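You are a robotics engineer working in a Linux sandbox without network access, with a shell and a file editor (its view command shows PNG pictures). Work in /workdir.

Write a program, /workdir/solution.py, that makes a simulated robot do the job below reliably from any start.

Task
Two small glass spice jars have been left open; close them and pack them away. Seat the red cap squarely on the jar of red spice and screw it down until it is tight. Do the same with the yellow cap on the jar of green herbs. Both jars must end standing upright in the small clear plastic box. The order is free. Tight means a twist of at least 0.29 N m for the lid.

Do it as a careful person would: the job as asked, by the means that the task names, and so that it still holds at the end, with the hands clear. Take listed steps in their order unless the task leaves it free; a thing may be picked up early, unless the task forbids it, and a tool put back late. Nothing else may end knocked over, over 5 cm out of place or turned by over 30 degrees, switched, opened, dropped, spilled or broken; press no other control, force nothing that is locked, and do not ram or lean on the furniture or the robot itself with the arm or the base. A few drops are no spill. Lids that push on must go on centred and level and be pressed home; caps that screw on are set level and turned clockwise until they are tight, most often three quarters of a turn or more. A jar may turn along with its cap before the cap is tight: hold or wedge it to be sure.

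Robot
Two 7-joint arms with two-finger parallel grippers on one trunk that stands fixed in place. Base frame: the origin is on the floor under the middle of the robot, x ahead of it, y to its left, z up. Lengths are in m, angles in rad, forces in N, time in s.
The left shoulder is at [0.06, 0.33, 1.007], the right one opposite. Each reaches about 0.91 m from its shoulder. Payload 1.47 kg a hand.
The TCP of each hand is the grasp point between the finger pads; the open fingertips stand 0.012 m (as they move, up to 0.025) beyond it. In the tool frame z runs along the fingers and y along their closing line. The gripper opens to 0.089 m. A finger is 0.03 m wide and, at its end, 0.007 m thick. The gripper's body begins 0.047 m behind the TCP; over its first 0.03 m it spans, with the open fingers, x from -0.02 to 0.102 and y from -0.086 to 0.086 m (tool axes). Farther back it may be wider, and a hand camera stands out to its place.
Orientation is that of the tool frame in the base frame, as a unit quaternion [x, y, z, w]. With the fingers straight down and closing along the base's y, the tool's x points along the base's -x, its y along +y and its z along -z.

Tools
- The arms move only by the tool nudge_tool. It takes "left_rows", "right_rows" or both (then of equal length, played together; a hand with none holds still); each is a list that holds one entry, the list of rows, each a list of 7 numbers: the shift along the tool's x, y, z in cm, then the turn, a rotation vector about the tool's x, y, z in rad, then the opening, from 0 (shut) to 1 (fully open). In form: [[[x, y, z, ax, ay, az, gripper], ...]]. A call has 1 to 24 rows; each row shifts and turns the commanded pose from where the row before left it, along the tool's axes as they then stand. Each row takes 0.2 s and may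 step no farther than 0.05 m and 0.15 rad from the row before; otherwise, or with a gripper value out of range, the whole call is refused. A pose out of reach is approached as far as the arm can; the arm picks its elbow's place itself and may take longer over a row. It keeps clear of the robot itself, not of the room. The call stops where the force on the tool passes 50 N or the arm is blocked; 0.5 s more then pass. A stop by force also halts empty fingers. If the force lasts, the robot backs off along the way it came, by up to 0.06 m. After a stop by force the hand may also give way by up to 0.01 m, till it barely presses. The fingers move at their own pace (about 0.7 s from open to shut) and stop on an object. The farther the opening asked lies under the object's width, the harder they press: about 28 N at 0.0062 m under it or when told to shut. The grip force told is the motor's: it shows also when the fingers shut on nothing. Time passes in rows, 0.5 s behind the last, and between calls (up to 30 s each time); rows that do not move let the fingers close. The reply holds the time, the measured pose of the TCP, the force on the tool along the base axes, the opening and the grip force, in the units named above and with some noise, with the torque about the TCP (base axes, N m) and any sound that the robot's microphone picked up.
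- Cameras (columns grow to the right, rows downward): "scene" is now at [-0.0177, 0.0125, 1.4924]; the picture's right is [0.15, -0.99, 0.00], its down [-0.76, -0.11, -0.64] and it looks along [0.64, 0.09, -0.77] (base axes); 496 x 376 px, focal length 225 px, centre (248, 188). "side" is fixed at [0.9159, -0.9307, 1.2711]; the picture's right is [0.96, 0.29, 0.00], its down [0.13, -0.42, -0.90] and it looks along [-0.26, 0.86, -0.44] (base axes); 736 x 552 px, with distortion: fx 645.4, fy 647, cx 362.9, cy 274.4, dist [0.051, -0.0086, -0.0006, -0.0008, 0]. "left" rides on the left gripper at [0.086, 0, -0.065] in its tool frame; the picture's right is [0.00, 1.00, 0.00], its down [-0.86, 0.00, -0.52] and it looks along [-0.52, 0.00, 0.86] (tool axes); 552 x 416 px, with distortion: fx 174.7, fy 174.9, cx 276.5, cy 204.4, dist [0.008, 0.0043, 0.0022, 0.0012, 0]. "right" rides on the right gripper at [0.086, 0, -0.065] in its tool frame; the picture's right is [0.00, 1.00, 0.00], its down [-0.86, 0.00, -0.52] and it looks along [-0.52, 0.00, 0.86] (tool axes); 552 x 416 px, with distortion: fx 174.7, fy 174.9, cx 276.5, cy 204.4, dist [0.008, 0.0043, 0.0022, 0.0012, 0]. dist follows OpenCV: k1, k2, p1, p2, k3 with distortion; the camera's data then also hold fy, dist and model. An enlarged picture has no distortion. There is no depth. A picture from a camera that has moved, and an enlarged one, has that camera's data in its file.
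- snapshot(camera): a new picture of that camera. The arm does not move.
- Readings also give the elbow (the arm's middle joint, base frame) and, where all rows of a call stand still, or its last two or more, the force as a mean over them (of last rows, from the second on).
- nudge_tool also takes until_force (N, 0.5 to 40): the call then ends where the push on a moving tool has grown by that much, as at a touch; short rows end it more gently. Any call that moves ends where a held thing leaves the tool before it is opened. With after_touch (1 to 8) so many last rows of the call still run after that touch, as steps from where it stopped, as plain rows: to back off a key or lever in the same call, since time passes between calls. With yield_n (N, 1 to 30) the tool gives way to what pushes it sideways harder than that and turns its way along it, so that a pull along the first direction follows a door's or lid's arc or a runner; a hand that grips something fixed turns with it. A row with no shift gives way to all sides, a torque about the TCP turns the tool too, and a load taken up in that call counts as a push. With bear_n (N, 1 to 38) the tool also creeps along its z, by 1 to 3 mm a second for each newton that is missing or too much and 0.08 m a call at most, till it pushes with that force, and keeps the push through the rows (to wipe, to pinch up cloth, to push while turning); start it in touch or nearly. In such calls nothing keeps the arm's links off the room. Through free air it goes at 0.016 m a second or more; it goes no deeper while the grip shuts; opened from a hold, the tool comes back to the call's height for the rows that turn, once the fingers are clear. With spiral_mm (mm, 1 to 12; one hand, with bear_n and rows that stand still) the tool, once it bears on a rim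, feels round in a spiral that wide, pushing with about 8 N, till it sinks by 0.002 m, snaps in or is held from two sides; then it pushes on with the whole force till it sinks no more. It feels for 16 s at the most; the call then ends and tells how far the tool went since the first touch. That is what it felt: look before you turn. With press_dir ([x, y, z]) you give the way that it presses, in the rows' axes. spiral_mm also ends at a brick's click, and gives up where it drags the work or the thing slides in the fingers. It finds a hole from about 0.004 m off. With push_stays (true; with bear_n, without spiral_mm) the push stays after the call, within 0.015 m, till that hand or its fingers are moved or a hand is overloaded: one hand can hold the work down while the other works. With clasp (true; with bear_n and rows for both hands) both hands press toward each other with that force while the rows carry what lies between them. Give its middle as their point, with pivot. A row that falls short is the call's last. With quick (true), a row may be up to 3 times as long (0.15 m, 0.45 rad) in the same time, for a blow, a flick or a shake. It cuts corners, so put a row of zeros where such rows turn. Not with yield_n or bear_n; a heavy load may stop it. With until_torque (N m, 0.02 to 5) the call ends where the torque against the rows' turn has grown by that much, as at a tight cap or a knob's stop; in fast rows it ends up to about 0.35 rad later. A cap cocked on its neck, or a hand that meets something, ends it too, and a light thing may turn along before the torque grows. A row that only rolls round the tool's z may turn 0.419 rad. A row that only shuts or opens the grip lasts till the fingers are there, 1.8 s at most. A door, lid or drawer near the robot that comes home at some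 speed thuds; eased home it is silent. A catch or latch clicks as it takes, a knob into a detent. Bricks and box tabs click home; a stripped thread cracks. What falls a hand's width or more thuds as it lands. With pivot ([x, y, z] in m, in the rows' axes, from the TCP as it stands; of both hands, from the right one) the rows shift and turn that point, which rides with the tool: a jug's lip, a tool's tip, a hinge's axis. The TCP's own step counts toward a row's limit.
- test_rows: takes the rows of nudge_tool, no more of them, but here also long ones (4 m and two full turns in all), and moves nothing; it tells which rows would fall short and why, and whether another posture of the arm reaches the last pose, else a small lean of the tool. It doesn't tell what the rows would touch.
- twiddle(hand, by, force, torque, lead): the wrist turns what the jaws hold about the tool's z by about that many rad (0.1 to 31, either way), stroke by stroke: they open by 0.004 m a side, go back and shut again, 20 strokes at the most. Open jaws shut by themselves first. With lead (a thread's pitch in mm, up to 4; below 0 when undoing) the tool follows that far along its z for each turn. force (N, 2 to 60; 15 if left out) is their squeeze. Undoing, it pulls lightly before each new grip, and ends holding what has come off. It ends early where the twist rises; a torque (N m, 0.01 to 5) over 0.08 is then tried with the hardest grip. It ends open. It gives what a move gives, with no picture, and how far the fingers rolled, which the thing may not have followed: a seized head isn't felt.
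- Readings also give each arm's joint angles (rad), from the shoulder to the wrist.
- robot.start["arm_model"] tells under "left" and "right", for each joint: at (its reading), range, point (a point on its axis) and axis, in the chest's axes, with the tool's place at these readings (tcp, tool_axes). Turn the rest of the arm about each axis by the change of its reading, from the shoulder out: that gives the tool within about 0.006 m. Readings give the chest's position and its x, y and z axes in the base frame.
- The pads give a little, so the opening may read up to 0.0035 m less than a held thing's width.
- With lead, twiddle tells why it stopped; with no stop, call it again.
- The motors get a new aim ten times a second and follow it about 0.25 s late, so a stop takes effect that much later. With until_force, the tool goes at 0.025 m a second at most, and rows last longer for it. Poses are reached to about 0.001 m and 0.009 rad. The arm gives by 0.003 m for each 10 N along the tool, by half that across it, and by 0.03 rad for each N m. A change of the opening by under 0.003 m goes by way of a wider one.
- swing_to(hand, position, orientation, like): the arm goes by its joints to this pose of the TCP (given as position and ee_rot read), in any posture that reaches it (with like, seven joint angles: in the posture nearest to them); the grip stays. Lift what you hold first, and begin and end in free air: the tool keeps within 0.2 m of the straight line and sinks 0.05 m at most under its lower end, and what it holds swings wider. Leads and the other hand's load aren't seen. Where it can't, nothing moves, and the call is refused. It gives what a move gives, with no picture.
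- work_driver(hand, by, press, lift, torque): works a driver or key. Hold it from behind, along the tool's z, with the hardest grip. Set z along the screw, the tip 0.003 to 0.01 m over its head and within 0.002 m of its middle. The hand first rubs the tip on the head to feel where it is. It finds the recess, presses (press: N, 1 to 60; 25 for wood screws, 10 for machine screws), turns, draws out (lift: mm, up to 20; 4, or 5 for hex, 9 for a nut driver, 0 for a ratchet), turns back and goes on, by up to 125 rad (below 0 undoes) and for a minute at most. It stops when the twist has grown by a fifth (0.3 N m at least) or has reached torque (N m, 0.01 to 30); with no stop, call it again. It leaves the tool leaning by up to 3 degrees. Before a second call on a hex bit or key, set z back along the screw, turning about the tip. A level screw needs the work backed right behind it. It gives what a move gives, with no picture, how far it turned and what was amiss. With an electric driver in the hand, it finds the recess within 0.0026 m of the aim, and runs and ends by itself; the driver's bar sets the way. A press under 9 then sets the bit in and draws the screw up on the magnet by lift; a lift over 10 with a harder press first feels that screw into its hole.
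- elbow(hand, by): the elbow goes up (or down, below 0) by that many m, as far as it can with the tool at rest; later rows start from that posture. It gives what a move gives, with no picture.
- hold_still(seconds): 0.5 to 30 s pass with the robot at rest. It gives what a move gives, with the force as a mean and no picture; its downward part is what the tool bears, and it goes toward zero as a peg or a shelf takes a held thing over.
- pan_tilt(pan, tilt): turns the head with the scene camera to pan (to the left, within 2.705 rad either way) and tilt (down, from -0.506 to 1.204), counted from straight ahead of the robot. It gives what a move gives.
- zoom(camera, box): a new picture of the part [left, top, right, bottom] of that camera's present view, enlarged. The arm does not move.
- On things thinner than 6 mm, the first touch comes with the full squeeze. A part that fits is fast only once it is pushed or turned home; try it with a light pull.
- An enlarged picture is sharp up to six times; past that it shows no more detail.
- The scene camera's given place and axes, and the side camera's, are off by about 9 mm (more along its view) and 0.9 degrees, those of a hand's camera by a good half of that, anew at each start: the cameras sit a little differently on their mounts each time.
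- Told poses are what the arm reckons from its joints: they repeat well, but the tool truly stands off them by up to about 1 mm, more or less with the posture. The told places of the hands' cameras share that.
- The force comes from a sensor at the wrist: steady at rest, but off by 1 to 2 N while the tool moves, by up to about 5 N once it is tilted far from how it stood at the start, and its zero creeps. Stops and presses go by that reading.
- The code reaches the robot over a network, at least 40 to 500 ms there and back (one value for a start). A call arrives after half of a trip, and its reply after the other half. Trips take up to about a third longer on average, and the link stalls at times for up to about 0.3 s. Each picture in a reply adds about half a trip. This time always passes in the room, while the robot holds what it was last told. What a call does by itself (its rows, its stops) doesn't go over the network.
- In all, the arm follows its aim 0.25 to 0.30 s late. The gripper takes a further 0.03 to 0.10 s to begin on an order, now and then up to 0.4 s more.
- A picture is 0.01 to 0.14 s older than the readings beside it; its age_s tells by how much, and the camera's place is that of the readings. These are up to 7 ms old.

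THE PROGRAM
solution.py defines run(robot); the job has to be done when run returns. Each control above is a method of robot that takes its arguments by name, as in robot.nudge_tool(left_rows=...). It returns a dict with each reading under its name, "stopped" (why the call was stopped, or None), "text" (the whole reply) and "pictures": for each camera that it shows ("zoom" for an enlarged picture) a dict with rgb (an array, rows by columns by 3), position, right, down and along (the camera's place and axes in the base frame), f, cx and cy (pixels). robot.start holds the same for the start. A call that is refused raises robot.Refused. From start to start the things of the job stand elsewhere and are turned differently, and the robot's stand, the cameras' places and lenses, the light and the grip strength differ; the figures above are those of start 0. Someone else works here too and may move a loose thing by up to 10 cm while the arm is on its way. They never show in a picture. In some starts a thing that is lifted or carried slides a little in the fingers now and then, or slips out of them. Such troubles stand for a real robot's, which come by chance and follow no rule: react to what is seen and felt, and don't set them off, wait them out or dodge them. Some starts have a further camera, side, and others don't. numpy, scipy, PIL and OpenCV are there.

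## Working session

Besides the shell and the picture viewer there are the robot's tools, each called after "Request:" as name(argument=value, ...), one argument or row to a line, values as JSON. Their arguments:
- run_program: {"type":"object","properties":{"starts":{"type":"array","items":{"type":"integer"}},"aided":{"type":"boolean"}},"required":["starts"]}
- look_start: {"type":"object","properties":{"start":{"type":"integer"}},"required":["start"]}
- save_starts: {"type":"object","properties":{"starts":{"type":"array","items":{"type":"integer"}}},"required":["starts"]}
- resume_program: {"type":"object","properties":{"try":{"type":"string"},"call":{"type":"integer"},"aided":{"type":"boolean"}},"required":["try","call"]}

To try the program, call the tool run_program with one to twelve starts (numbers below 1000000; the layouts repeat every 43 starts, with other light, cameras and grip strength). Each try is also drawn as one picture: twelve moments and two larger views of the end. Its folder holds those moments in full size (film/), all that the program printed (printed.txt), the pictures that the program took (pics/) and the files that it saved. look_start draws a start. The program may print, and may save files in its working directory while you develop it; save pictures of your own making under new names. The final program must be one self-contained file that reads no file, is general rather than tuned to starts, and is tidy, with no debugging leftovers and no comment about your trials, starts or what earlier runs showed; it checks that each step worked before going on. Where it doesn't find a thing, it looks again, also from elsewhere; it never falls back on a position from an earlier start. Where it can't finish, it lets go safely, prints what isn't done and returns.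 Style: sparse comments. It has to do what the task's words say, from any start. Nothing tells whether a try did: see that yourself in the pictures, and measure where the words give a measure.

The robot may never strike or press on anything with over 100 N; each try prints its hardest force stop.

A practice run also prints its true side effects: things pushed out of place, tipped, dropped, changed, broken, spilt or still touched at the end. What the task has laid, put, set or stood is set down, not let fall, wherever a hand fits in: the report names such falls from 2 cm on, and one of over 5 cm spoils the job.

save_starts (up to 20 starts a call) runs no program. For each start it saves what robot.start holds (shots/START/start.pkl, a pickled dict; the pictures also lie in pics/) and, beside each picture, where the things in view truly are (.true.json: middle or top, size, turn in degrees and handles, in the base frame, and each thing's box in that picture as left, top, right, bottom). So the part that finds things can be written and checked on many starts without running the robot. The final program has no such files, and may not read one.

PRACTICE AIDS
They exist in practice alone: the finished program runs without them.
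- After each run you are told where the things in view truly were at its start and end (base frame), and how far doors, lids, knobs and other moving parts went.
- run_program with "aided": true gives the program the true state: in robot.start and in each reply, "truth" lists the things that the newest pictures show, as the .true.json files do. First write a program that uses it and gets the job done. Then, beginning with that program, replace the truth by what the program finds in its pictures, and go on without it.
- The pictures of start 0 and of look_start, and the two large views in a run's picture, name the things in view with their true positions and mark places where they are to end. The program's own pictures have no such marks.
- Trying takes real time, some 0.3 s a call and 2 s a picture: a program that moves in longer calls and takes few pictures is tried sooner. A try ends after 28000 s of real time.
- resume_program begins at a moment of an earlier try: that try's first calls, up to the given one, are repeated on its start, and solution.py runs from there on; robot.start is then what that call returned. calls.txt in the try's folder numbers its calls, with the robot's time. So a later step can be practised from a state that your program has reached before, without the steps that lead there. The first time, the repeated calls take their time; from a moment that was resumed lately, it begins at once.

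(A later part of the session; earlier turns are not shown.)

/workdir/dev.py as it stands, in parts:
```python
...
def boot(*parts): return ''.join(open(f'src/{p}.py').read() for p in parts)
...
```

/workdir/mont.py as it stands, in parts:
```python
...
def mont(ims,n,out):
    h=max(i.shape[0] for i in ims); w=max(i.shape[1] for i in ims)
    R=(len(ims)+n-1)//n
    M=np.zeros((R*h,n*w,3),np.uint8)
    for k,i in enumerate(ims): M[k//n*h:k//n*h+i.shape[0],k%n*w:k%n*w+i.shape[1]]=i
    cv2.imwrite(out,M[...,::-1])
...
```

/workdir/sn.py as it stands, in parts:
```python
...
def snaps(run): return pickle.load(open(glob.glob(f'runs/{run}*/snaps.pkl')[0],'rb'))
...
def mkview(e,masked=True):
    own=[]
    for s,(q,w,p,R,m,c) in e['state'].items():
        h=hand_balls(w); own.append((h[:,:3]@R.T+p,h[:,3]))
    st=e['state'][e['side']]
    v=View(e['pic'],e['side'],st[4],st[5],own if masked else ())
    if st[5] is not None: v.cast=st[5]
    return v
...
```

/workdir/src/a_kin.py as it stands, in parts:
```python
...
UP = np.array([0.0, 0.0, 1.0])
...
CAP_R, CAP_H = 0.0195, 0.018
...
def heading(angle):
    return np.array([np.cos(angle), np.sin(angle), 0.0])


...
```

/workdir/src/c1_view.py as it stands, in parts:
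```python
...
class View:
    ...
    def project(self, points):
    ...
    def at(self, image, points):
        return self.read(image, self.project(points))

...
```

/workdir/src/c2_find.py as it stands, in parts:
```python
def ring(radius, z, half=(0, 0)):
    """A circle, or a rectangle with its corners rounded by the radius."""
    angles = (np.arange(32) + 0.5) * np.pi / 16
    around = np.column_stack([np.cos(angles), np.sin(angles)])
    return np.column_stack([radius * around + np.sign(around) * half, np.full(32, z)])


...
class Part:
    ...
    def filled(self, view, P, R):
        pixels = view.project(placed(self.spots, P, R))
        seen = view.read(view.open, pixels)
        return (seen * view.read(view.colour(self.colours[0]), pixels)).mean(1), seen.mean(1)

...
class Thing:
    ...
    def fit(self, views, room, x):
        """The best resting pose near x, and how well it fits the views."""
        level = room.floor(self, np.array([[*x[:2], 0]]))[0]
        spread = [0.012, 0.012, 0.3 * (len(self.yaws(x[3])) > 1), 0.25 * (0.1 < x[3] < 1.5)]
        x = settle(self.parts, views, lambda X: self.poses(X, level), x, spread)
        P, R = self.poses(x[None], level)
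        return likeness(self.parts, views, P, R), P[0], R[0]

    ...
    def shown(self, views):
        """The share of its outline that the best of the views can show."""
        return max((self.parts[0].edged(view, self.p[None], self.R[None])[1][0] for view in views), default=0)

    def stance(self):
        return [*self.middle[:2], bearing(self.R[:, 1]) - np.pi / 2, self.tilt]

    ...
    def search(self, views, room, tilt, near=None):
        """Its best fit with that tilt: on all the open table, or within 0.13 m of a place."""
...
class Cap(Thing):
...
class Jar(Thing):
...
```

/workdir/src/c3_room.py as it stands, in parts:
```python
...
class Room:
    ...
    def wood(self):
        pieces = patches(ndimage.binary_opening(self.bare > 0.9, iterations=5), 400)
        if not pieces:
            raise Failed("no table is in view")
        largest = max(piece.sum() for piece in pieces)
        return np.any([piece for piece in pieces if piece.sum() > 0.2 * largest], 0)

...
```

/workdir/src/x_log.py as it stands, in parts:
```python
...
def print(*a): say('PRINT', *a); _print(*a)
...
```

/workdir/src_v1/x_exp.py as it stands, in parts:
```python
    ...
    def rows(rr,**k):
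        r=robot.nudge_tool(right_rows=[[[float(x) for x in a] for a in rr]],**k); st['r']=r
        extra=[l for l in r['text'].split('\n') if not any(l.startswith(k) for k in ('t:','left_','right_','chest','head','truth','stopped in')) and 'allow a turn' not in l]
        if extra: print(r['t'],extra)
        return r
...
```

```bash
cd /workdir && cat src/c1_view.py && cat > cr.py <<'EOF'
"""cr.py name half ncols RUN:idx,idx ... : enlarged crops about a thing's true place"""
from sn import *
name, half, ncols = sys.argv[1], float(sys.argv[2]), int(sys.argv[3]); ims=[]
for spec in sys.argv[4:]:
    run, idx = spec.split(':')[:2]; S=snaps(run); near=np.array(eval(spec.split(':')[2])) if spec.count(':')>1 else None
    for k in map(int, idx.split(',')):
        e=S[k]; v=mkview(e); c=[t for t in e['truth'] or [] if t['name'].startswith(name) and 'centre' in t]
        c=[t for t in c if name!='lid' or t['centre'][2]<0.8] or c
        if not c: print('none',run,k); continue
        if near is not None: c.sort(key=lambda t:np.linalg.norm(np.array(t['centre'][:2])-near))
        p=np.array(c[0]['centre']); x,y=v.project(p[None])[0]; d=np.linalg.norm(p-v.eye); h=int(half*v.f[0]/((p-v.eye)@v.axes[:,2]))+2
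        im=cv2.getRectSubPix(e['pic']['rgb'],(2*h,2*h),(float(x),float(y))); im=cv2.resize(im,(240,240),interpolation=cv2.INTER_CUBIC)
        cv2.putText(im,f"{run[-2:]} {k} d{d:.2f} t{c[0].get('tilt')}",(3,14),0,0.45,(0,255,0),1); ims.append(im)
mont(ims,ncols,'v/a.png')
EOF
python cr.py lid 0.04 5 024_start45:43,44,48,49,40,41 024_start47:34,35,36,37,32,33 024_start61:31,32,29
```

```text
def ramp(x, zero, one):
    return np.clip((x - zero) / (one - zero), 0, 1)


def hue(a, b):
    """From 0 (red) to 1 (yellow); glare leaves it as it is."""
    return (1 - np.exp(-b)) / np.maximum(np.exp(a) - np.exp(-b), 0.05)


# Colours by log(R/G), log(G/B) and log brightness against the table's.
WOOD = np.array([0.63, 0.30])
COLOURS = {
    "red": lambda a, b, v: ramp(hue(a, b), 0.155, 0.095) * ramp(a + 0.4 * v, 0.25, 0.45) * ramp(v, -1.5, -1.0),
    "glass": lambda a, b, v: ramp(np.hypot(a, b), 0.75, 0.2),
    "yellow": lambda a, b, v: ramp(b - a, 0.0, 0.25) * ramp(a + 0.3 * v, 0.05, 0.17) * ramp(v, -0.7, -0.4),
    "spice": lambda a, b, v: ramp(a + 0.15 * v, 0.68, 0.82) * ramp(b, 0.12, 0.22) * ramp(v, -1.0, -0.6),
    "herbs": lambda a, b, v: ramp(b - a, 0.12, 0.32) * ramp(a + 0.3 * v, 0.22, 0.1),
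    "haze": lambda a, b, v: ramp(a, 0.48, 0.33) * ramp(b, 0.25, 0.15) * ramp(v, -0.9, -0.6) * ramp(v, 0.85, 0.65),
    "label": lambda a, b, v: ramp(a, 0.42, 0.28) * ramp(b, 0.35, 0.22) * ramp(v, -0.8, -0.4),
    "table": lambda a, b, v: ramp(a, 0.33, 0.43) * ramp(a - b, 0.65, 0.52) * ramp(b, 0.08, 0.15) * ramp(v, -1.4, -1.0),
}


class View:
    """One picture with its camera, and the robot's own balls at that moment."""

    def __init__(self, picture, side=None, mount=np.zeros(6), cast=None, own=()):
        self.rgb, self.side = picture["rgb"].astype(np.float32), side
        self.told = np.array(picture["position"]), np.column_stack([picture[k] for k in ("right", "down", "along")])
        self.f = np.array([picture["f"], picture.get("fy", picture["f"])])
        self.centre = np.array([picture["cx"], picture["cy"]]) - 0.5
        self.dist = np.array(picture.get("dist", np.zeros(5)), float)
        self.size = np.array(self.rgb.shape[1::-1])
        self.remount(mount)
        self.open = self.unhidden(own)
        light = np.log(cv2.GaussianBlur(self.rgb, (0, 0), max(0.7, self.f[0] / 500)) + 4)
        self.tint = np.dstack([light[..., 0] - light[..., 1], light[..., 1] - light[..., 2], light[..., 0]])
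        wood = self.woody()
        self.wood = np.median(self.tint[wood], 0) if wood.mean() > 0.03 else np.float32([*WOOD, 4.8])
        self.cast, self.maps = self.wood[:2] - WOOD if cast is None else cast, {}

    def placed(self, mount):
        return self.told[0] + self.told[1] @ mount[:3], self.told[1] @ turn(mount[3:])

    def remount(self, mount):
        self.eye, self.axes = self.placed(mount)

    def project(self, points):
        local = (points - self.eye) @ self.axes
        depth = np.maximum(local[..., 2], 1e-3)
        x, y = np.clip(local[..., 0] / depth, -3, 3), np.clip(local[..., 1] / depth, -3, 3)
        k1, k2, p1, p2, k3 = self.dist
        r = x * x + y * y
        radial = 1 + r * (k1 + r * (k2 + r * k3))
        u = x * radial + 2 * p1 * x * y + p2 * (r + 2 * x * x)
        v = y * radial + 2 * p2 * x * y + p1 * (r + 2 * y * y)
        return np.where(local[..., 2:] > 1e-3, np.stack([u, v], -1) * self.f + self.centre, -100)

    def rays(self, pixels):
        flat = cv2.undistortPoints(((pixels - self.centre) / self.f).reshape(-1, 1, 2), np.eye(3), self.dist)[:, 0]
        return unit(np.column_stack([flat, np.ones(len(flat))])) @ self.axes.T

    def unhidden(self, own):
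        columns, rows = self.size // 4
        pixels = (np.stack(np.meshgrid(np.arange(columns), np.arange(rows)), -1) + 0.5) * self.size / [columns, rows]
        rays, free = self.rays(pixels), np.ones(rows * columns, bool)
        for centres, radii in own:
            offsets = centres - self.eye
            far = np.linalg.norm(offsets, axis=1)
            ahead = (far > radii + 0.012) & (offsets @ self.axes[:, 2] > 0)
            sine = np.minimum((radii[ahead] + 0.004) / far[ahead], 1)
            free &= (rays @ unit(offsets[ahead]).T < np.sqrt(1 - sine ** 2)).all(1)
        return cv2.resize(free.reshape(rows, columns).astype(np.float32), tuple(self.size))

    def read(self, image, pixels):
        flat = pixels.reshape(-1, 2).astype(np.float32)
        padded = np.resize(flat, (len(flat) // 1000 + 1, 1000, 2))
        values = cv2.remap(image, padded, None, cv2.INTER_LINEAR)
        return values.reshape(-1, *image.shape[2:])[:len(flat)].reshape(*pixels.shape[:-1], *image.shape[2:])

    def at(self, image, points):
        return self.read(image, self.project(points))

    def woody(self):
        red, warm, light = self.tint.transpose(2, 0, 1)
        return (red > 0.38) & (red < 0.95) & (warm > 0.2 * red) & (warm < 0.55) & (light > 3.7) & (self.open > 0.5)

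    def colour(self, *names):
        """How well each pixel fits one of the named colours, with the camera's cast taken out."""
        if names not in self.maps:
            tint = (self.tint - np.float32([*self.cast, self.wood[2]])).transpose(2, 0, 1)
            self.maps[names] = np.max([COLOURS[name](*tint) for name in names], 0).astype(np.float32)
        return self.maps[names]


def plane(xs, ys, z):
    return np.stack(np.meshgrid(xs, ys, [z], indexing="ij"), -1)[:, :, 0]


def grain(view, grid):
    """The table's grain as this view shows it on the grid, and where it is shown well."""
    pixels = view.project(grid)
    light = view.read(np.log(view.rgb.sum(2) + 12), pixels)
    offsets = view.eye - grid
    clear = (view.read(view.woody().astype(np.float32), pixels) > 0.9) & (np.linalg.norm(offsets, axis=2) < 0.6)
    weight = ndimage.binary_erosion(clear, iterations=2).astype(np.float32)
    fine, coarse = (cv2.GaussianBlur(light * weight, (0, 0), s) / (cv2.GaussianBlur(weight, (0, 0), s) + 1e-4) for s in (1, 5))
    return (fine - coarse) * weight, weight


def grain_matches(views, grid, reach):
    """Rays of the same table spots in pairs of views."""
    half, found = 18, []
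    edge = half + reach
    grains = [grain(view, grid) for view in views]
    cover = np.array([cv2.blur(weight, (2 * half + 1,) * 2) for _, weight in grains])
    for i in range(edge, grid.shape[0] - edge, half):
        for j in range(edge, grid.shape[1] - edge, half):
            seeing = np.flatnonzero(cover[:, i, j] > 0.85)
            for a, b in ((a, b) for a in seeing for b in seeing if a < b):
                patch = grains[a][0][i - half:i + half + 1, j - half:j + half + 1]
                fit = cv2.matchTemplate(grains[b][0][i - edge:i + edge + 1, j - edge:j + edge + 1], patch, cv2.TM_CCOEFF_NORMED)
                u, v = np.unravel_index(fit.argmax(), fit.shape)
                if fit[u, v] < 0.6 or not (0 < u < 2 * reach and 0 < v < 2 * reach):
                    continue
                slope = np.gradient(fit[u - 1:u + 2, v - 1:v + 2].astype(float))
                cross = (slope[0][1, 2] - slope[0][1, 0]) / 2
                bend = -np.array([[2 * (slope[0][2, 1] - slope[0][1, 1]), cross], [cross, 2 * (slope[1][1, 2] - slope[1][1, 1])]])
                if np.linalg.eigvalsh(bend)[0] < 1e-3:
                    continue
                shift = np.array([u, v]) - reach + np.linalg.solve(bend, [slope[0][1, 1], slope[1][1, 1]])
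                there = grid[i, j] + [*shift * (grid[1, 0, 0] - grid[0, 0, 0]), 0]
                found.append((a, b, (grid[i, j] - views[a].eye) @ views[a].axes, (there - views[b].eye) @ views[b].axes,
                              np.linalg.cholesky(bend / 0.1).T))
    return [np.array(column) for column in zip(*found)]


def calibrate(views, level):
    """How each hand camera sits on its mount, and the table's height, from the grain seen in several views."""
    sides = ("left", "right")
    middle = np.mean([view.eye for view in views], 0)
    span = np.arange(-0.6, 0.6, 0.002)
    x = np.append(np.zeros(12), level)
    spread = np.array(([0.004] * 3 + [0.007] * 3) * 2 + [0.03])
    start = x.copy()

    def mounts(x):
        return {side: x[6 * k:6 * k + 6] for k, side in enumerate(sides)}

    def misfit(x):
        eyes, axes = map(np.array, zip(*(view.placed(mounts(x)[view.side]) for view in views)))
        spots = []
        for index, local in ((a, rays_a), (b, rays_b)):
            rays = np.einsum("nij,nj->ni", axes[index], local)
            spots.append(eyes[index] + rays * ((x[12] - eyes[index, 2]) / rays[:, 2])[:, None])
        shrink = (middle[2] - level) / (middle[2] - x[12])
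        error = np.einsum("nij,nj->ni", weights, (spots[0] - spots[1])[:, :2]) * shrink
        return np.concatenate([error.ravel() / 0.0006, (x - start) / spread])

    for reach, scale in ((14, 3.0), (6, 1.0), (3, 1.0)):
        matches = grain_matches(views, plane(middle[0] + span, middle[1] + span, x[12]), reach)
        if not matches or len(matches[0]) < 60:
            raise Failed("too little of the table is in view to calibrate the cameras")
        a, b, rays_a, rays_b, weights = matches
        x = optimize.least_squares(misfit, x, x_scale=spread, loss="cauchy", f_scale=scale).x
        for view in views:
            view.remount(mounts(x)[view.side])
    return mounts(x), x[12]
```

View /workdir/v/a.png

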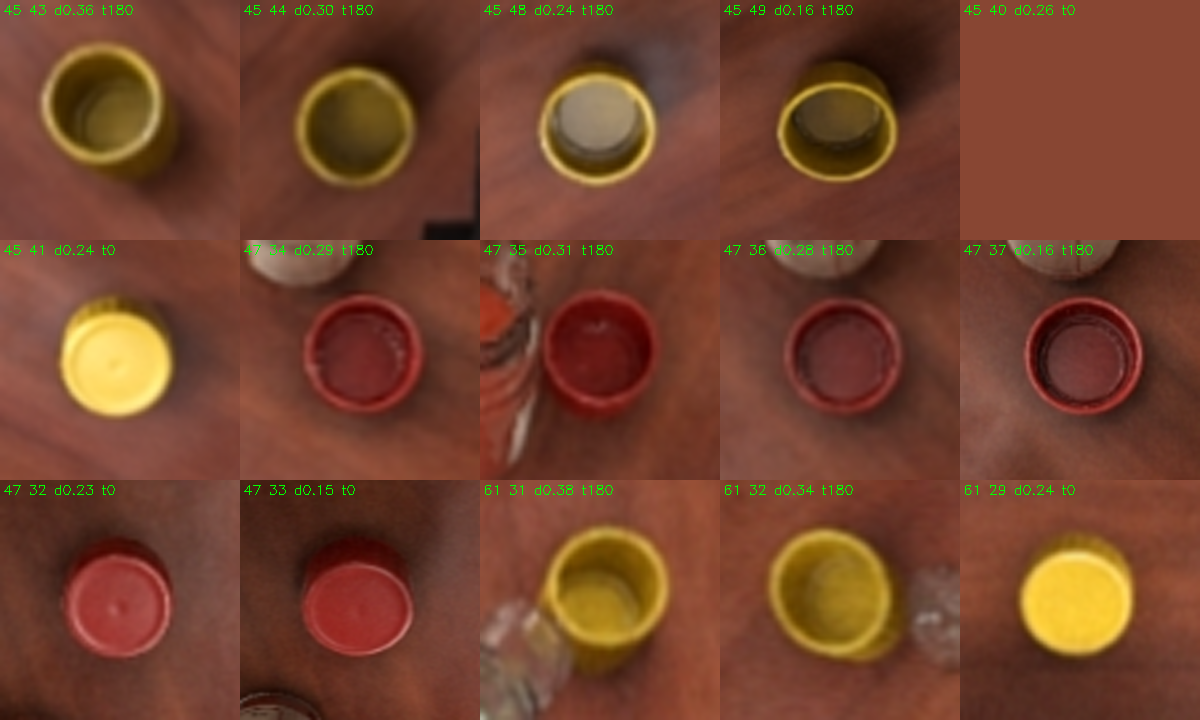

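```bash
cd /workdir && NO=1 python cr.py paprika 0.09 5 024_start47:23,26,24 024_start54:10,11 024_start50:33,37,35 023_start39:23 024_start45:10 && cp v/a.png v/b.png && grep -h -B3 "strayed" runs/024_start54/log.txt runs/024_start61/log.txt | cut -c1-120; grep -h "confirm jar of spice" runs/02[34]*/log.txt | awk '{for(i=1;i<=NF;i++) if($i ~ /^0\.[0-9][0-9]$/){print $i; break}}' | sort -n | tr '\n' ' '
```

```text
[ 275 #130 s20] confirm box 0.65 [-3.5  0. ] yaw -0.5 
[ 291 #134 s21] confirm jar of spice 0.45 [ 0.3  0.9 -0.6] tilt 0/0 
[ 297 #136 s22] confirm jar of spice 0.49 [-1.7  1.  -0.6] tilt 0/0 
[ 297 #136 s22] strayed jar of herbs [-2.1  2.4 -0.6] tilt 0/0 
--
[  62 #35 s8] survey level 0.7592 (21s)
[  90 #42 s9] confirm jar of spice 0.36 [-1.2 -0.7 -0.8] tilt 0/0 
[  96 #44 s10] confirm jar of spice 0.54 [-0.6 -4.2 -0.8] tilt 0/0 
[  96 #44 s10] strayed jar of herbs [-2.   0.6 -0.8] tilt 0/0 
0.21 0.23 0.24 0.25 0.25 0.27 0.28 0.29 0.29 0.30 0.31 0.31 0.33 0.34 0.36 0.36 0.36 0.37 0.37 0.37 0.38 0.38 0.38 0.39 0.39 0.40 0.41 0.41 0.41 0.42 0.42 0.42 0.42 0.42 0.43 0.43 0.43 0.44 0.44 0.44 0.44 0.45 0.45 0.45 0.45 0.45 0.46 0.46 0.46 0.46 0.47 0.47 0.47 0.47 0.47 0.48 0.48 0.48 0.49 0.49 0.49 0.49 0.49 0.49 0.49 0.51 0.51 0.51 0.51 0.52 0.52 0.52 0.52 0.52 0.53 0.53 0.53 0.53 0.53 0.53 0.54 0.54 0.54 0.54 0.55 0.55 0.55 0.55 0.55 0.56 0.56 0.56 0.56 0.56 0.56 0.56 0.56 0.56 0.57 0.57 0.57 0.57 0.57 0.57 0.58 0.58 0.58 0.58 0.59 0.59 0.60 0.60 0.60 0.60 0.61 0.61 0.61 0.62 0.62 0.62 0.63 0.63 0.64 0.64 0.64 0.64 0.64 0.64 0.64 0.65 0.65 0.65 0.65 0.66 0.66 0.66 0.67 0.67 0.68 0.68 0.68 0.68 0.69 0.70 
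```

View /workdir/v/b.png

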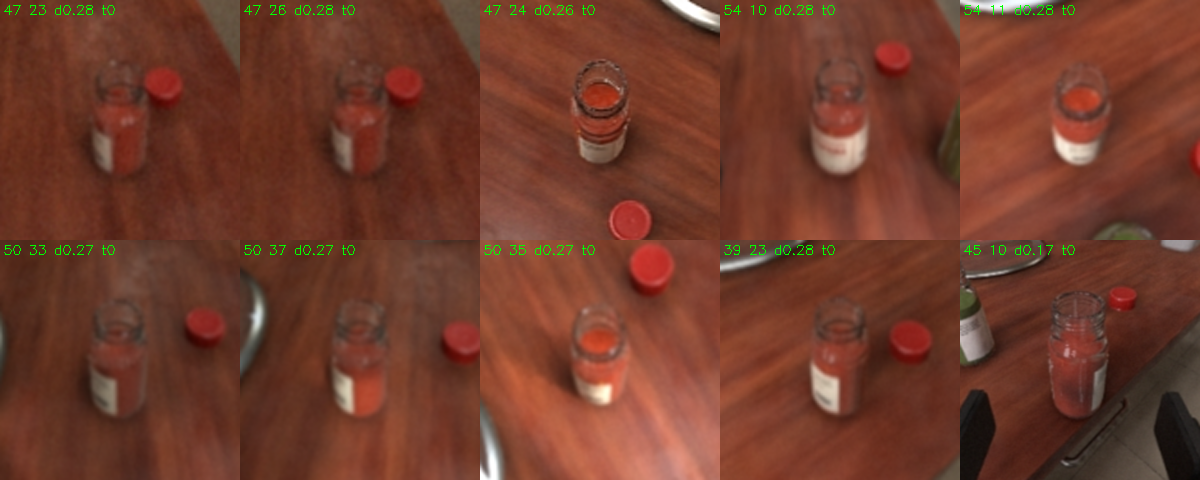

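```bash
cd /workdir && cat src/c3_room.py src/d_plan.py
```

```text
def patches(mask, least):
    labels, _ = ndimage.label(mask)
    return [labels == k for k, size in enumerate(np.bincount(labels.ravel())) if k and size > least]


class Room:
    """The table, the job's things, and as obstacles all the space through which no view has seen bare wood."""

    CELL, TALL = 0.01, 0.16

    def __init__(self, level, things):
        self.level, self.things, self.field = level, things, None
        self.grid = plane(np.arange(-0.1, 1.3, self.CELL / 2), np.arange(-1.3, 1.0, self.CELL / 2), level)
        self.voxels = self.grid[::2, ::2, None] + (np.arange(self.CELL / 2, self.TALL, self.CELL)[:, None] * UP)
        self.bare, self.cover = np.zeros((2, *self.grid.shape[:2]))
        self.free = np.zeros(self.voxels.shape[:3])
        self.known = np.zeros(self.grid.shape[:2], bool)

    def carve(self, view):
        wood = cv2.erode(view.colour("table") * view.open, np.ones((2, 2)))
        pixels = view.project(self.grid)
        self.bare += view.read(wood, pixels)
        self.cover += view.read(view.open, pixels) / np.linalg.norm(self.grid - view.eye, axis=2) ** 3
        solid = self.free < 0.9
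        self.free[solid] += view.at(wood, self.voxels[solid])

    def wood(self):
        pieces = patches(ndimage.binary_opening(self.bare > 0.9, iterations=5), 400)
        if not pieces:
            raise Failed("no table is in view")
        largest = max(piece.sum() for piece in pieces)
        return np.any([piece for piece in pieces if piece.sum() > 0.2 * largest], 0)

    def bounds(self):
        spots = self.grid[self.wood(), :2]
        return spots.min(0) - 0.05, spots.max(0) + 0.05

    def update(self):
        sides = spatial.ConvexHull(self.grid[self.wood(), :2][::3]).equations
        beyond = self.grid[..., :2] @ sides[:, :2].T + sides[:, 2]
        self.edge = -beyond.max(2)
        aisle = (beyond[..., sides[:, 2] > 0].max(2) > -0.015) & ((self.cover > 0) | (self.grid[..., 0] < 0.2))
        for thing in self.things:
            if thing.p is not None:
                self.known |= thing.covers(self.grid, 0.02)
        taken = sum(patches((self.bare < 0.9) & ~self.known & ~aisle, 12), np.zeros_like(aisle))
        glass = self.under_glass(taken & (self.edge > 0.02))
        taken |= glass > 0
        self.bulky = sum(patches(taken & (self.edge > 0.02), 800), np.zeros_like(aisle))
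        tops = ((self.free < 0.9) * np.arange(1, self.free.shape[2] + 1)).max(2)
        self.tops = np.maximum(tops, 2 + glass[::2, ::2] / self.CELL) * ndimage.binary_dilation(taken)[::2, ::2]
        self.field = (ndimage.distance_transform_edt(np.arange(30) >= self.tops[..., None]) - 0.5) * self.CELL

    def under_glass(self, taken):
        """Wood within a thin round rim lies under a glass lid: the height to allow for it."""
        height = np.zeros(taken.shape)
        for patch in patches(taken, 150):
            spots = self.grid[patch, :2]
            middle, radius = cv2.minEnclosingCircle(spots.astype(np.float32))
            if 0.07 < radius < 0.17 and np.median(np.linalg.norm(spots - middle, axis=1)) > 0.82 * radius:
                height = np.maximum(height, 0.4 * (radius - np.linalg.norm(self.grid[..., :2] - middle, axis=2)))
        return height

    def floor(self, thing, places):
        """The height that the thing would rest on at these places."""
        box = self.things[0]
        inside = box.covers(places, 0) if box.p is not None and thing is not box else np.zeros(len(places))
        return self.level + BOX_BASE * inside

    def read(self, chart, places):
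        index = (places[:, :2] - self.grid[0, 0, :2]).T / (self.CELL / 2)
        return ndimage.map_coordinates(chart.astype(float), index, order=1)

    def inland(self, place):
        return self.read(self.edge, place[None])[0] > 0.035

    def distance(self, points, skip=()):
        """From points to the nearest thing on the table."""
        if self.field is None:
            return points[..., 2] - self.level - self.TALL
        index = (points - self.voxels[0, 0, 0]) / self.CELL
        distance = ndimage.map_coordinates(self.field, np.moveaxis(index, -1, 0), order=1, mode="nearest")
        for thing in self.things:
            if thing.p is not None and thing not in skip:
                distance = np.minimum(distance, thing.distance(points))
        return distance

    def gap(self, centres, radii, skip=(), skimming=False):
        """Smallest gap of each stack of balls. The table's height is well known, so a hand at work may skim it."""
        over = centres[..., 2] - radii - self.level
        return np.minimum(self.distance(centres, skip) - radii, 8 * over + 0.008 if skimming else over).min(1)

    def free_places(self, thing):
        """Places where the thing could stand, and how far they are from the table's edge and from other things."""
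        places = self.grid[::6, ::6][self.edge[::6, ::6] > 0.05]
        room = np.minimum(self.read(self.edge, places), self.distance(places + 0.015 * UP, [thing]))
        free = (room > 0.045) & (self.floor(thing, places) == self.level)
        return places[free], room[free]


def apart(centres, radii, others, sizes):
    """Smallest gap between each stack of balls and the other balls."""
    others = np.broadcast_to(others, (1, *others.shape[-2:])) if others.ndim == 2 else others
    square = (centres ** 2).sum(2)[:, :, None] + (others ** 2).sum(2)[:, None] - 2 * centres @ others.swapaxes(1, 2)
    return (np.sqrt(np.maximum(square, 0)) - radii[:, None] - sizes).min((1, 2))


def between(p0, R0, p1, R1):
    """Poses along straight moves, for stacks of poses."""
    angle = turn_of(R0.swapaxes(1, 2) @ R1)
    n = int(max(np.linalg.norm(p1 - p0, axis=1).max() / 0.025, np.linalg.norm(angle, axis=1).max() / 0.2)) + 1
    return [(p0 + t * (p1 - p0), R0 @ turn(t * angle)) for t in np.arange(1, n + 1) / n]


class Plan:
    def __init__(self, index, poses, postures, ease, score):
        self.index, self.poses, self.postures, self.ease, self.score = index, poses, postures, ease, score


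def by_path(plans):
    """The plans in groups that follow the same path."""
    return [[plan for plan in plans if plan.index == index] for index in dict.fromkeys(plan.index for plan in plans)]


class Planner:
    """Finds postures and ways that keep an arm clear of the room, of itself and of the other arm."""

    LINKS, TRUNK = 25, 11
    MAST = np.array(line([-0.06, 0, 0.8], [-0.04, 0, 1.5], 12, 0.07))

    def __init__(self, room):
        self.room, self.random = room, np.random.default_rng(0)

    def clearance(self, arm, q, hand, other, skip=(), skimming=False):
        centres, radii = arm.balls(q, hand)
        links, trunk = self.LINKS, self.TRUNK
        return np.minimum.reduce([
            self.room.gap(centres[:, links:], radii[links:], skip, skimming),
            self.room.gap(centres[:, 7:links], radii[7:links], skip) - 0.01,
            apart(centres[:, 7:], radii[7:], self.MAST[:, :3], self.MAST[:, 3]),
            apart(centres[:, 19:], radii[19:], centres[:, :trunk - 3], radii[:trunk - 3]),
            0.8 - (np.abs(centres[..., 1]) + radii)[:, :links - 6].max(1),
            apart(centres[:, 7:links], radii[7:links], *other) - 0.01,
            apart(centres[:, links:], radii[links:], *other) + 0.012])

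    def ease(self, arm, q, hand, other, skip):
        """From 0 (just possible) to 1 (ample room all round)."""
        return np.minimum.reduce([self.clearance(arm, q, hand, other, skip, True) / 0.03, (arm.slack(q) - 0.06) / 0.4,
                                  (0.6485 - arm.stretch(q)) / 0.012, np.ones(len(q))])

    def plans(self, arm, paths, hands, liking=None, other=None, tried=40):
        """Ways along the paths (lists of poses joined by straight moves), the best first.

        hands gives, for the move to each pose, the hand's balls and the things that it may touch.
        """
        if not paths:
            return []
        P = np.array([[p for p, _ in path] for path in paths])
        A = np.array([[R for _, R in path] for path in paths])
        liking = np.zeros(len(paths)) if liking is None else np.array(liking, float)
        other = other or arm.other.shape()
        legs = [[(P[:, 0], A[:, 0])]] + [between(P[:, k - 1], A[:, k - 1], P[:, k], A[:, k]) for k in range(1, P.shape[1])]
        wrist = np.linalg.norm(P - 0.247 * A[..., 2] - arm.shoulder, axis=2)
        room = np.minimum((0.725 - wrist.max(1)) / 0.012, 1)
        close = spatial.distance.cdist(other[0], P.reshape(-1, 3)[::7]).min(1).argsort()
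        near = [column[close[:40]] for column in other]
        for leg, (hand, skip) in zip(legs, hands):
            for p, R in leg:
                alive = room > 0
                if alive.any():
                    centres = placed(hand[:, :3], p[alive], R[alive])
                    gap = np.minimum(self.room.gap(centres, hand[:, 3], skip, True), apart(centres, hand[:, 3], *near) + 0.012)
                    room[alive] = np.minimum(room[alive], gap / 0.03)
        index = np.argsort(-(room + liking))
        index = index[room[index] > 0][:tried]
        if not len(index):
            return []
        seeds = max(16, min(60, 500 // len(index)))
        q = self.random.uniform(0.8 * arm.low, 0.8 * arm.high, (len(index), seeds, 7))
        q[:, 0], q[:, 1:4] = arm.q, arm.q + self.random.normal(0, 0.5, (len(index), 3, 7))
        q, index = q.reshape(-1, 7), np.repeat(index, seeds)
        q, fine = arm.solve(q, P[index, 0], A[index, 0], 40)
        effort = 0.04 * np.linalg.norm((q - arm.q) * [1.5, 1.5, 1, 1, 0.7, 0.7, 0.4], axis=1)
        ease, postures = np.where(fine, 1.0, -1.0), np.zeros((len(q), 0, 7))
        for k, (leg, (hand, skip)) in enumerate(zip(legs, hands)):
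            for p, R in leg:
                keep = np.argsort(-(np.minimum(ease, room[index]) + liking[index] - effort))
                keep = keep[ease[keep] > 0][:200 if k else None]
                if not len(keep):
                    return []
                q, index, effort, ease, postures = q[keep], index[keep], effort[keep], ease[keep], postures[keep]
                after, fine = arm.solve(q, p[index], R[index], 6)
                fine &= np.abs(after - q).max(1) < 0.45
                q = after
                ease = np.where(fine, np.minimum(ease, self.ease(arm, q, hand, other, skip)), -1)
            postures = np.concatenate([postures, q[:, None]], 1)
        score = ease + liking[index] - effort
        return [Plan(index[i], paths[index[i]], postures[i], ease[i], score[i]) for i in np.argsort(-score) if ease[i] > 0]

    def route(self, arm, goal):
        """Postures that lead from the present one to the goal, with the hand above whatever is as tall as a jar."""
        hand, other, start = arm.hand(), arm.other.shape(), arm.q

        def margins(q):
            centres, radii = arm.balls(q, hand)
            height = (centres[..., 2] - radii)[:, self.LINKS:].min(1) - self.room.level
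            return np.array([self.clearance(arm, q, hand, other), height - JAR_H + 0.02])

        ends = margins(np.array([start, goal]))

        def free(a, b):
            q = np.linspace(a, b, int(np.abs(b - a).max() / 0.04) + 2)
            near = np.array([np.abs(q - start).max(1), np.abs(q - goal).max(1)])
            needed = np.minimum((ends[..., None] - 0.004 + 0.05 * near).min(1), 0.04)
            return all((margins(q[k::4]) > needed[:, k::4]).all() for k in range(min(4, len(q))))

        if free(start, goal):
            return [goal]
        vias = (start + goal) / 2 + self.random.normal(0, 1, (600, 7)) * np.linspace(0.15, 1.0, 600)[:, None]
        vias = vias[(arm.slack(vias) > 0.1) & (margins(vias).min(0) > 0.05)]
        vias = vias[np.argsort(np.linalg.norm(vias - start, axis=1) + np.linalg.norm(vias - goal, axis=1))]
        outward, inward = [], []
        for via in vias[:200]:
            first, last = free(start, via), free(via, goal)
            if first and last:
                return [via, goal]
            outward += [via] * first
            inward += [via] * last
        for a in outward[:12]:
            for b in inward[:12]:
                if free(a, b):
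                    return [a, b, goal]
        return None

    def travel(self, arm, plans):
        """Bring the arm to the beginning of the best plan that it can get to."""
        missed = []
        for plan in plans:
            goal = plan.postures[0]
            if len(missed) > 7 or any(np.abs(goal - q).max() < 0.3 for q in missed):
                continue
            route = self.route(arm, goal)
            if route:
                steps = [np.linspace(a, b, int(np.abs(b - a).max() / 1.3) + 2)[1:] for a, b in zip([arm.q] + route, route)]
                if all(arm.swing(q) for q in np.vstack(steps)):
                    return plan
            missed.append(goal)
        raise Blocked(f"there is no clear way for the {arm.side} arm")
```

```bash
cd /workdir && cat > t27.py <<'EOF'
"""confirm scores at the true place and at empty places"""
from sn import *
exec(boot('c3_room'))
rng=np.random.default_rng(0); rows=[]
class Rm:
    level=0.76; edge=0; bulky=1
    def floor(s,t,P): return np.full(len(P),0.76)
    def read(s,m,X): return np.full(len(X),1.0 if m==0 else 0.0)
for run in sorted(glob.glob('runs/02[234]_*')):
    S=snaps(run[5:])
    for k,e in enumerate(S):
        t=e['tag']
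        if not t or t[0]!='confirm' or not t[1].startswith('jar') or t[2]: continue
        c=[x for x in e['truth'] or [] if x['name'].startswith('paprika' if 'spice' in t[1] else 'oregano') and x['tilt']==0]
        if not c: continue
        p=np.array(c[0]['centre']); v=mkview(e); j=Jar(t[1].split()[-1],Cap('red')); j.p=p-0.05*UP
        if j.shown([v])<0.5: continue
        f,q,_=j.fit([v],Rm(),[*p[:2],0,0]); fs=[]
        for _ in range(4):
            j.p=p-0.05*UP+rng.uniform(0.04,0.1)*heading(rng.uniform(0,6.28))
            if j.shown([v])>0.5: fs.append(j.fit([v],Rm(),[*j.p[:2],0,0])[0])
        rows.append((t[1],f,np.linalg.norm((q-p)[:2]),max(fs,default=0),run[5:],k,np.linalg.norm(v.eye-p),fs))
for name in ('jar of spice','jar of herbs'):
    R=[r for r in rows if r[0]==name]; print(name,len(R))
    print(' true', np.round(np.percentile([r[1] for r in R],[0,5,10,25,50,75]),2),' err',np.round(1000*np.percentile([r[2] for r in R],[50,90,100]),1))
    print(' empty',np.round(np.percentile(sum([r[7] for r in R],[]),[25,50,75,90,95,99,100]),2))
    print([(r[4],r[5],round(r[1],2),round(r[2]*1000,1)) for r in sorted(R,key=lambda r:-r[2])[:4]])
EOF
OMP_NUM_THREADS=1 python t27.py
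```

```text
jar of spice 81
 true [0.21 0.24 0.27 0.34 0.42 0.47]  err [ 2.2  4.6 12.3]
 empty [0.   0.01 0.06 0.13 0.16 0.21 0.3 ]
[('022_start1', 85, np.float64(0.3), np.float64(12.3)), ('023_start20', 10, np.float64(0.37), np.float64(12.2)), ('024_start50', 53, np.float64(0.44), np.float64(10.1)), ('023_start10', 14, np.float64(0.57), np.float64(8.0))]
jar of herbs 64
 true [0.44 0.5  0.51 0.57 0.6  0.64]  err [1.7 3.2 4.4]
 empty [0.   0.   0.   0.06 0.15 0.28 0.32]
[('022_start0', 59, np.float64(0.51), np.float64(4.4)), ('022_start27', 26, np.float64(0.7), np.float64(3.8)), ('024_start47', 10, np.float64(0.59), np.float64(3.8)), ('023_start20', 25, np.float64(0.61), np.float64(3.4))]
```

```bash
cd /workdir && cat > t28.py <<'EOF'
from sn import *
class Rm:
    level=0.76; edge=0; bulky=1
    def floor(s,t,P): return np.full(len(P),0.76)
    def read(s,m,X): return np.full(len(X),1.0 if m==0 else 0.0)
ims=[]
for run,k,p in (('024_start54',22,[0.535,-0.044]),('024_start61',10,[0.267,-0.26])):
    e=snaps(run)[k]; v=mkview(e); j=Jar('herbs',Cap('yellow')); j.p=np.array([*p,0.76])
    f,q,_=j.search([v],Rm(),0,j.p); print(j.shown([v]),j.fit([v],Rm(),j.stance())[0],f,q)
    im=e['pic']['rgb'].copy()
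    for P,c in ((j.p,(0,255,255)),(q,(255,0,255))):
        for x,y in v.project(j.body.corners+P)[::2]: cv2.circle(im,(int(x),int(y)),1,c,-1)
    ims.append(im)
for run,k in (('024_start61',31),('024_start61',32),('024_start59',29),('024_start57',33)):
    ims.append(snaps(run)[k]['pic']['rgb'].copy())
mont(ims,2,'v/a.png')
EOF
python t28.py
```

```text
0.49310488 0.0 0.372403532704842 [ 0.553456 -0.031824  0.76    ]
0.15133667 0.488550917816763 0.4907025145762829 [ 0.2808224 -0.27152    0.76     ]
```

View /workdir/v/a.png

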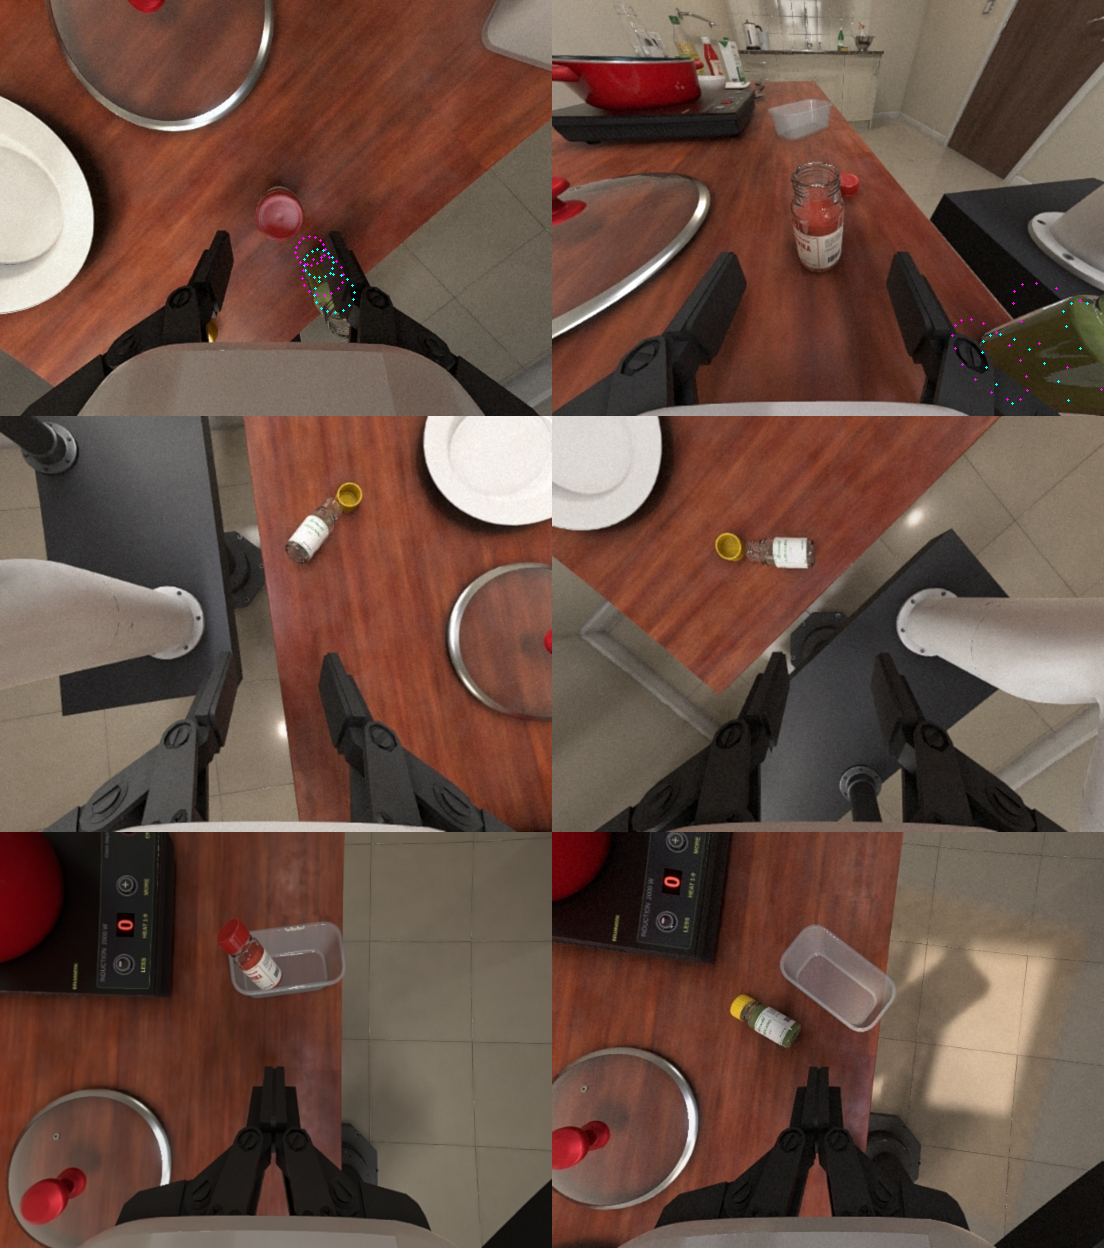

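```bash
cd /workdir && cat > t29.py <<'EOF'
from sn import *
class Rm:
    level=0.76; edge=0; bulky=1
    def floor(s,t,P): return np.full(len(P),0.76)
rows=[]
for run in sorted(glob.glob('runs/02[34]_*')):
    S=snaps(run[5:])
    for k,e in enumerate(S):
        if e['state']['left'][5] is None or (e['tag'] and e['tag'][0] in('refit','mouth')): continue
        c=[x for x in e['truth'] or [] if x['name']=='lid' and x['centre'][2]<0.772 and x['tilt'] in(0,180)]
        if not c: continue
        v=None
        for x in c:
            p=np.array(x['centre']); off=np.array(e['pic']['position'])-p; d=np.linalg.norm(off)
            if d>0.45 or off[2]/d<0.6: continue
            v=v or mkview(e); best=None
            for col in('red','yellow'):
                j=Cap(col); j.p=p-0.009*UP
                if j.shown([v])<0.95: continue
                if j.parts[0].filled(v,j.p[None],j.R[None])[0][0]<0.3: continue
                f,q,_=j.fit([v],Rm(),[*p[:2],0,0])
                if f<0.5: continue
                L=np.ascontiguousarray(v.tint[...,2]); top=q+CAP_H*UP
                rings=np.array([v.at(L,ring(r,0)+top) for r in (0.004,0.008,0.011,0.013,0.0165,0.018)])
                rim=rings[4:].max(0)
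                rows.append((x['tilt'],col,d,off[2]/d,np.median(rim-rings[2]),np.mean(rim-rings[3]),np.mean(rim)-np.percentile(rings[:4],15),np.mean(rim)-v.wood[2],np.percentile(rings[:4],15)-v.wood[2],run[5:],k))
pickle.dump(rows,open('hollow.pkl','wb'))
for col in('red','yellow'):
  for t in(0,180):
    R=[r for r in rows if r[0]==t and r[1]==col]; print(col,t,len(R))
    for i in range(4,9): print('   ',i,np.round(np.percentile([r[i] for r in R],[0,2,10,50,90,98,100]),2))
EOF
OMP_NUM_THREADS=1 python t29.py
```

```text
red 0 147
    4 [-0.18 -0.14 -0.11 -0.06 -0.02  0.01  0.04]
    5 [-0.18 -0.14 -0.08 -0.05 -0.01  0.01  0.04]
    6 [-0.16 -0.12 -0.07 -0.03  0.03  0.09  0.17]
    7 [-0.21  0.08  0.16  0.29  0.41  0.47  0.54]
    8 [-0.3   0.05  0.2   0.32  0.42  0.53  0.63]
red 180 22
    4 [0.11 0.11 0.18 0.26 0.61 0.74 0.77]
    5 [0.18 0.2  0.23 0.34 0.44 0.53 0.56]
    6 [0.23 0.25 0.29 0.54 0.8  0.82 0.83]
    7 [-0.11 -0.1  -0.07 -0.02  0.08  0.08  0.09]
    8 [-0.91 -0.9  -0.78 -0.55 -0.26 -0.23 -0.22]
yellow 0 96
    4 [-0.18 -0.17 -0.09 -0.04 -0.01  0.01  0.02]
    5 [-0.16 -0.14 -0.12 -0.08 -0.03 -0.    0.02]
    6 [-0.18 -0.15 -0.12 -0.05  0.    0.05  0.08]
    7 [0.12 0.24 0.41 0.56 0.67 0.69 0.73]
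    8 [0.13 0.24 0.46 0.63 0.73 0.77 0.8 ]
yellow 180 60
    4 [0.07 0.08 0.13 0.22 0.44 0.64 0.74]
    5 [0.06 0.07 0.09 0.22 0.43 0.63 0.64]
    6 [0.18 0.21 0.25 0.4  0.65 0.97 1.  ]
    7 [0.15 0.21 0.23 0.32 0.37 0.4  0.48]
    8 [-0.59 -0.58 -0.46 -0.1   0.07  0.13  0.15]
```

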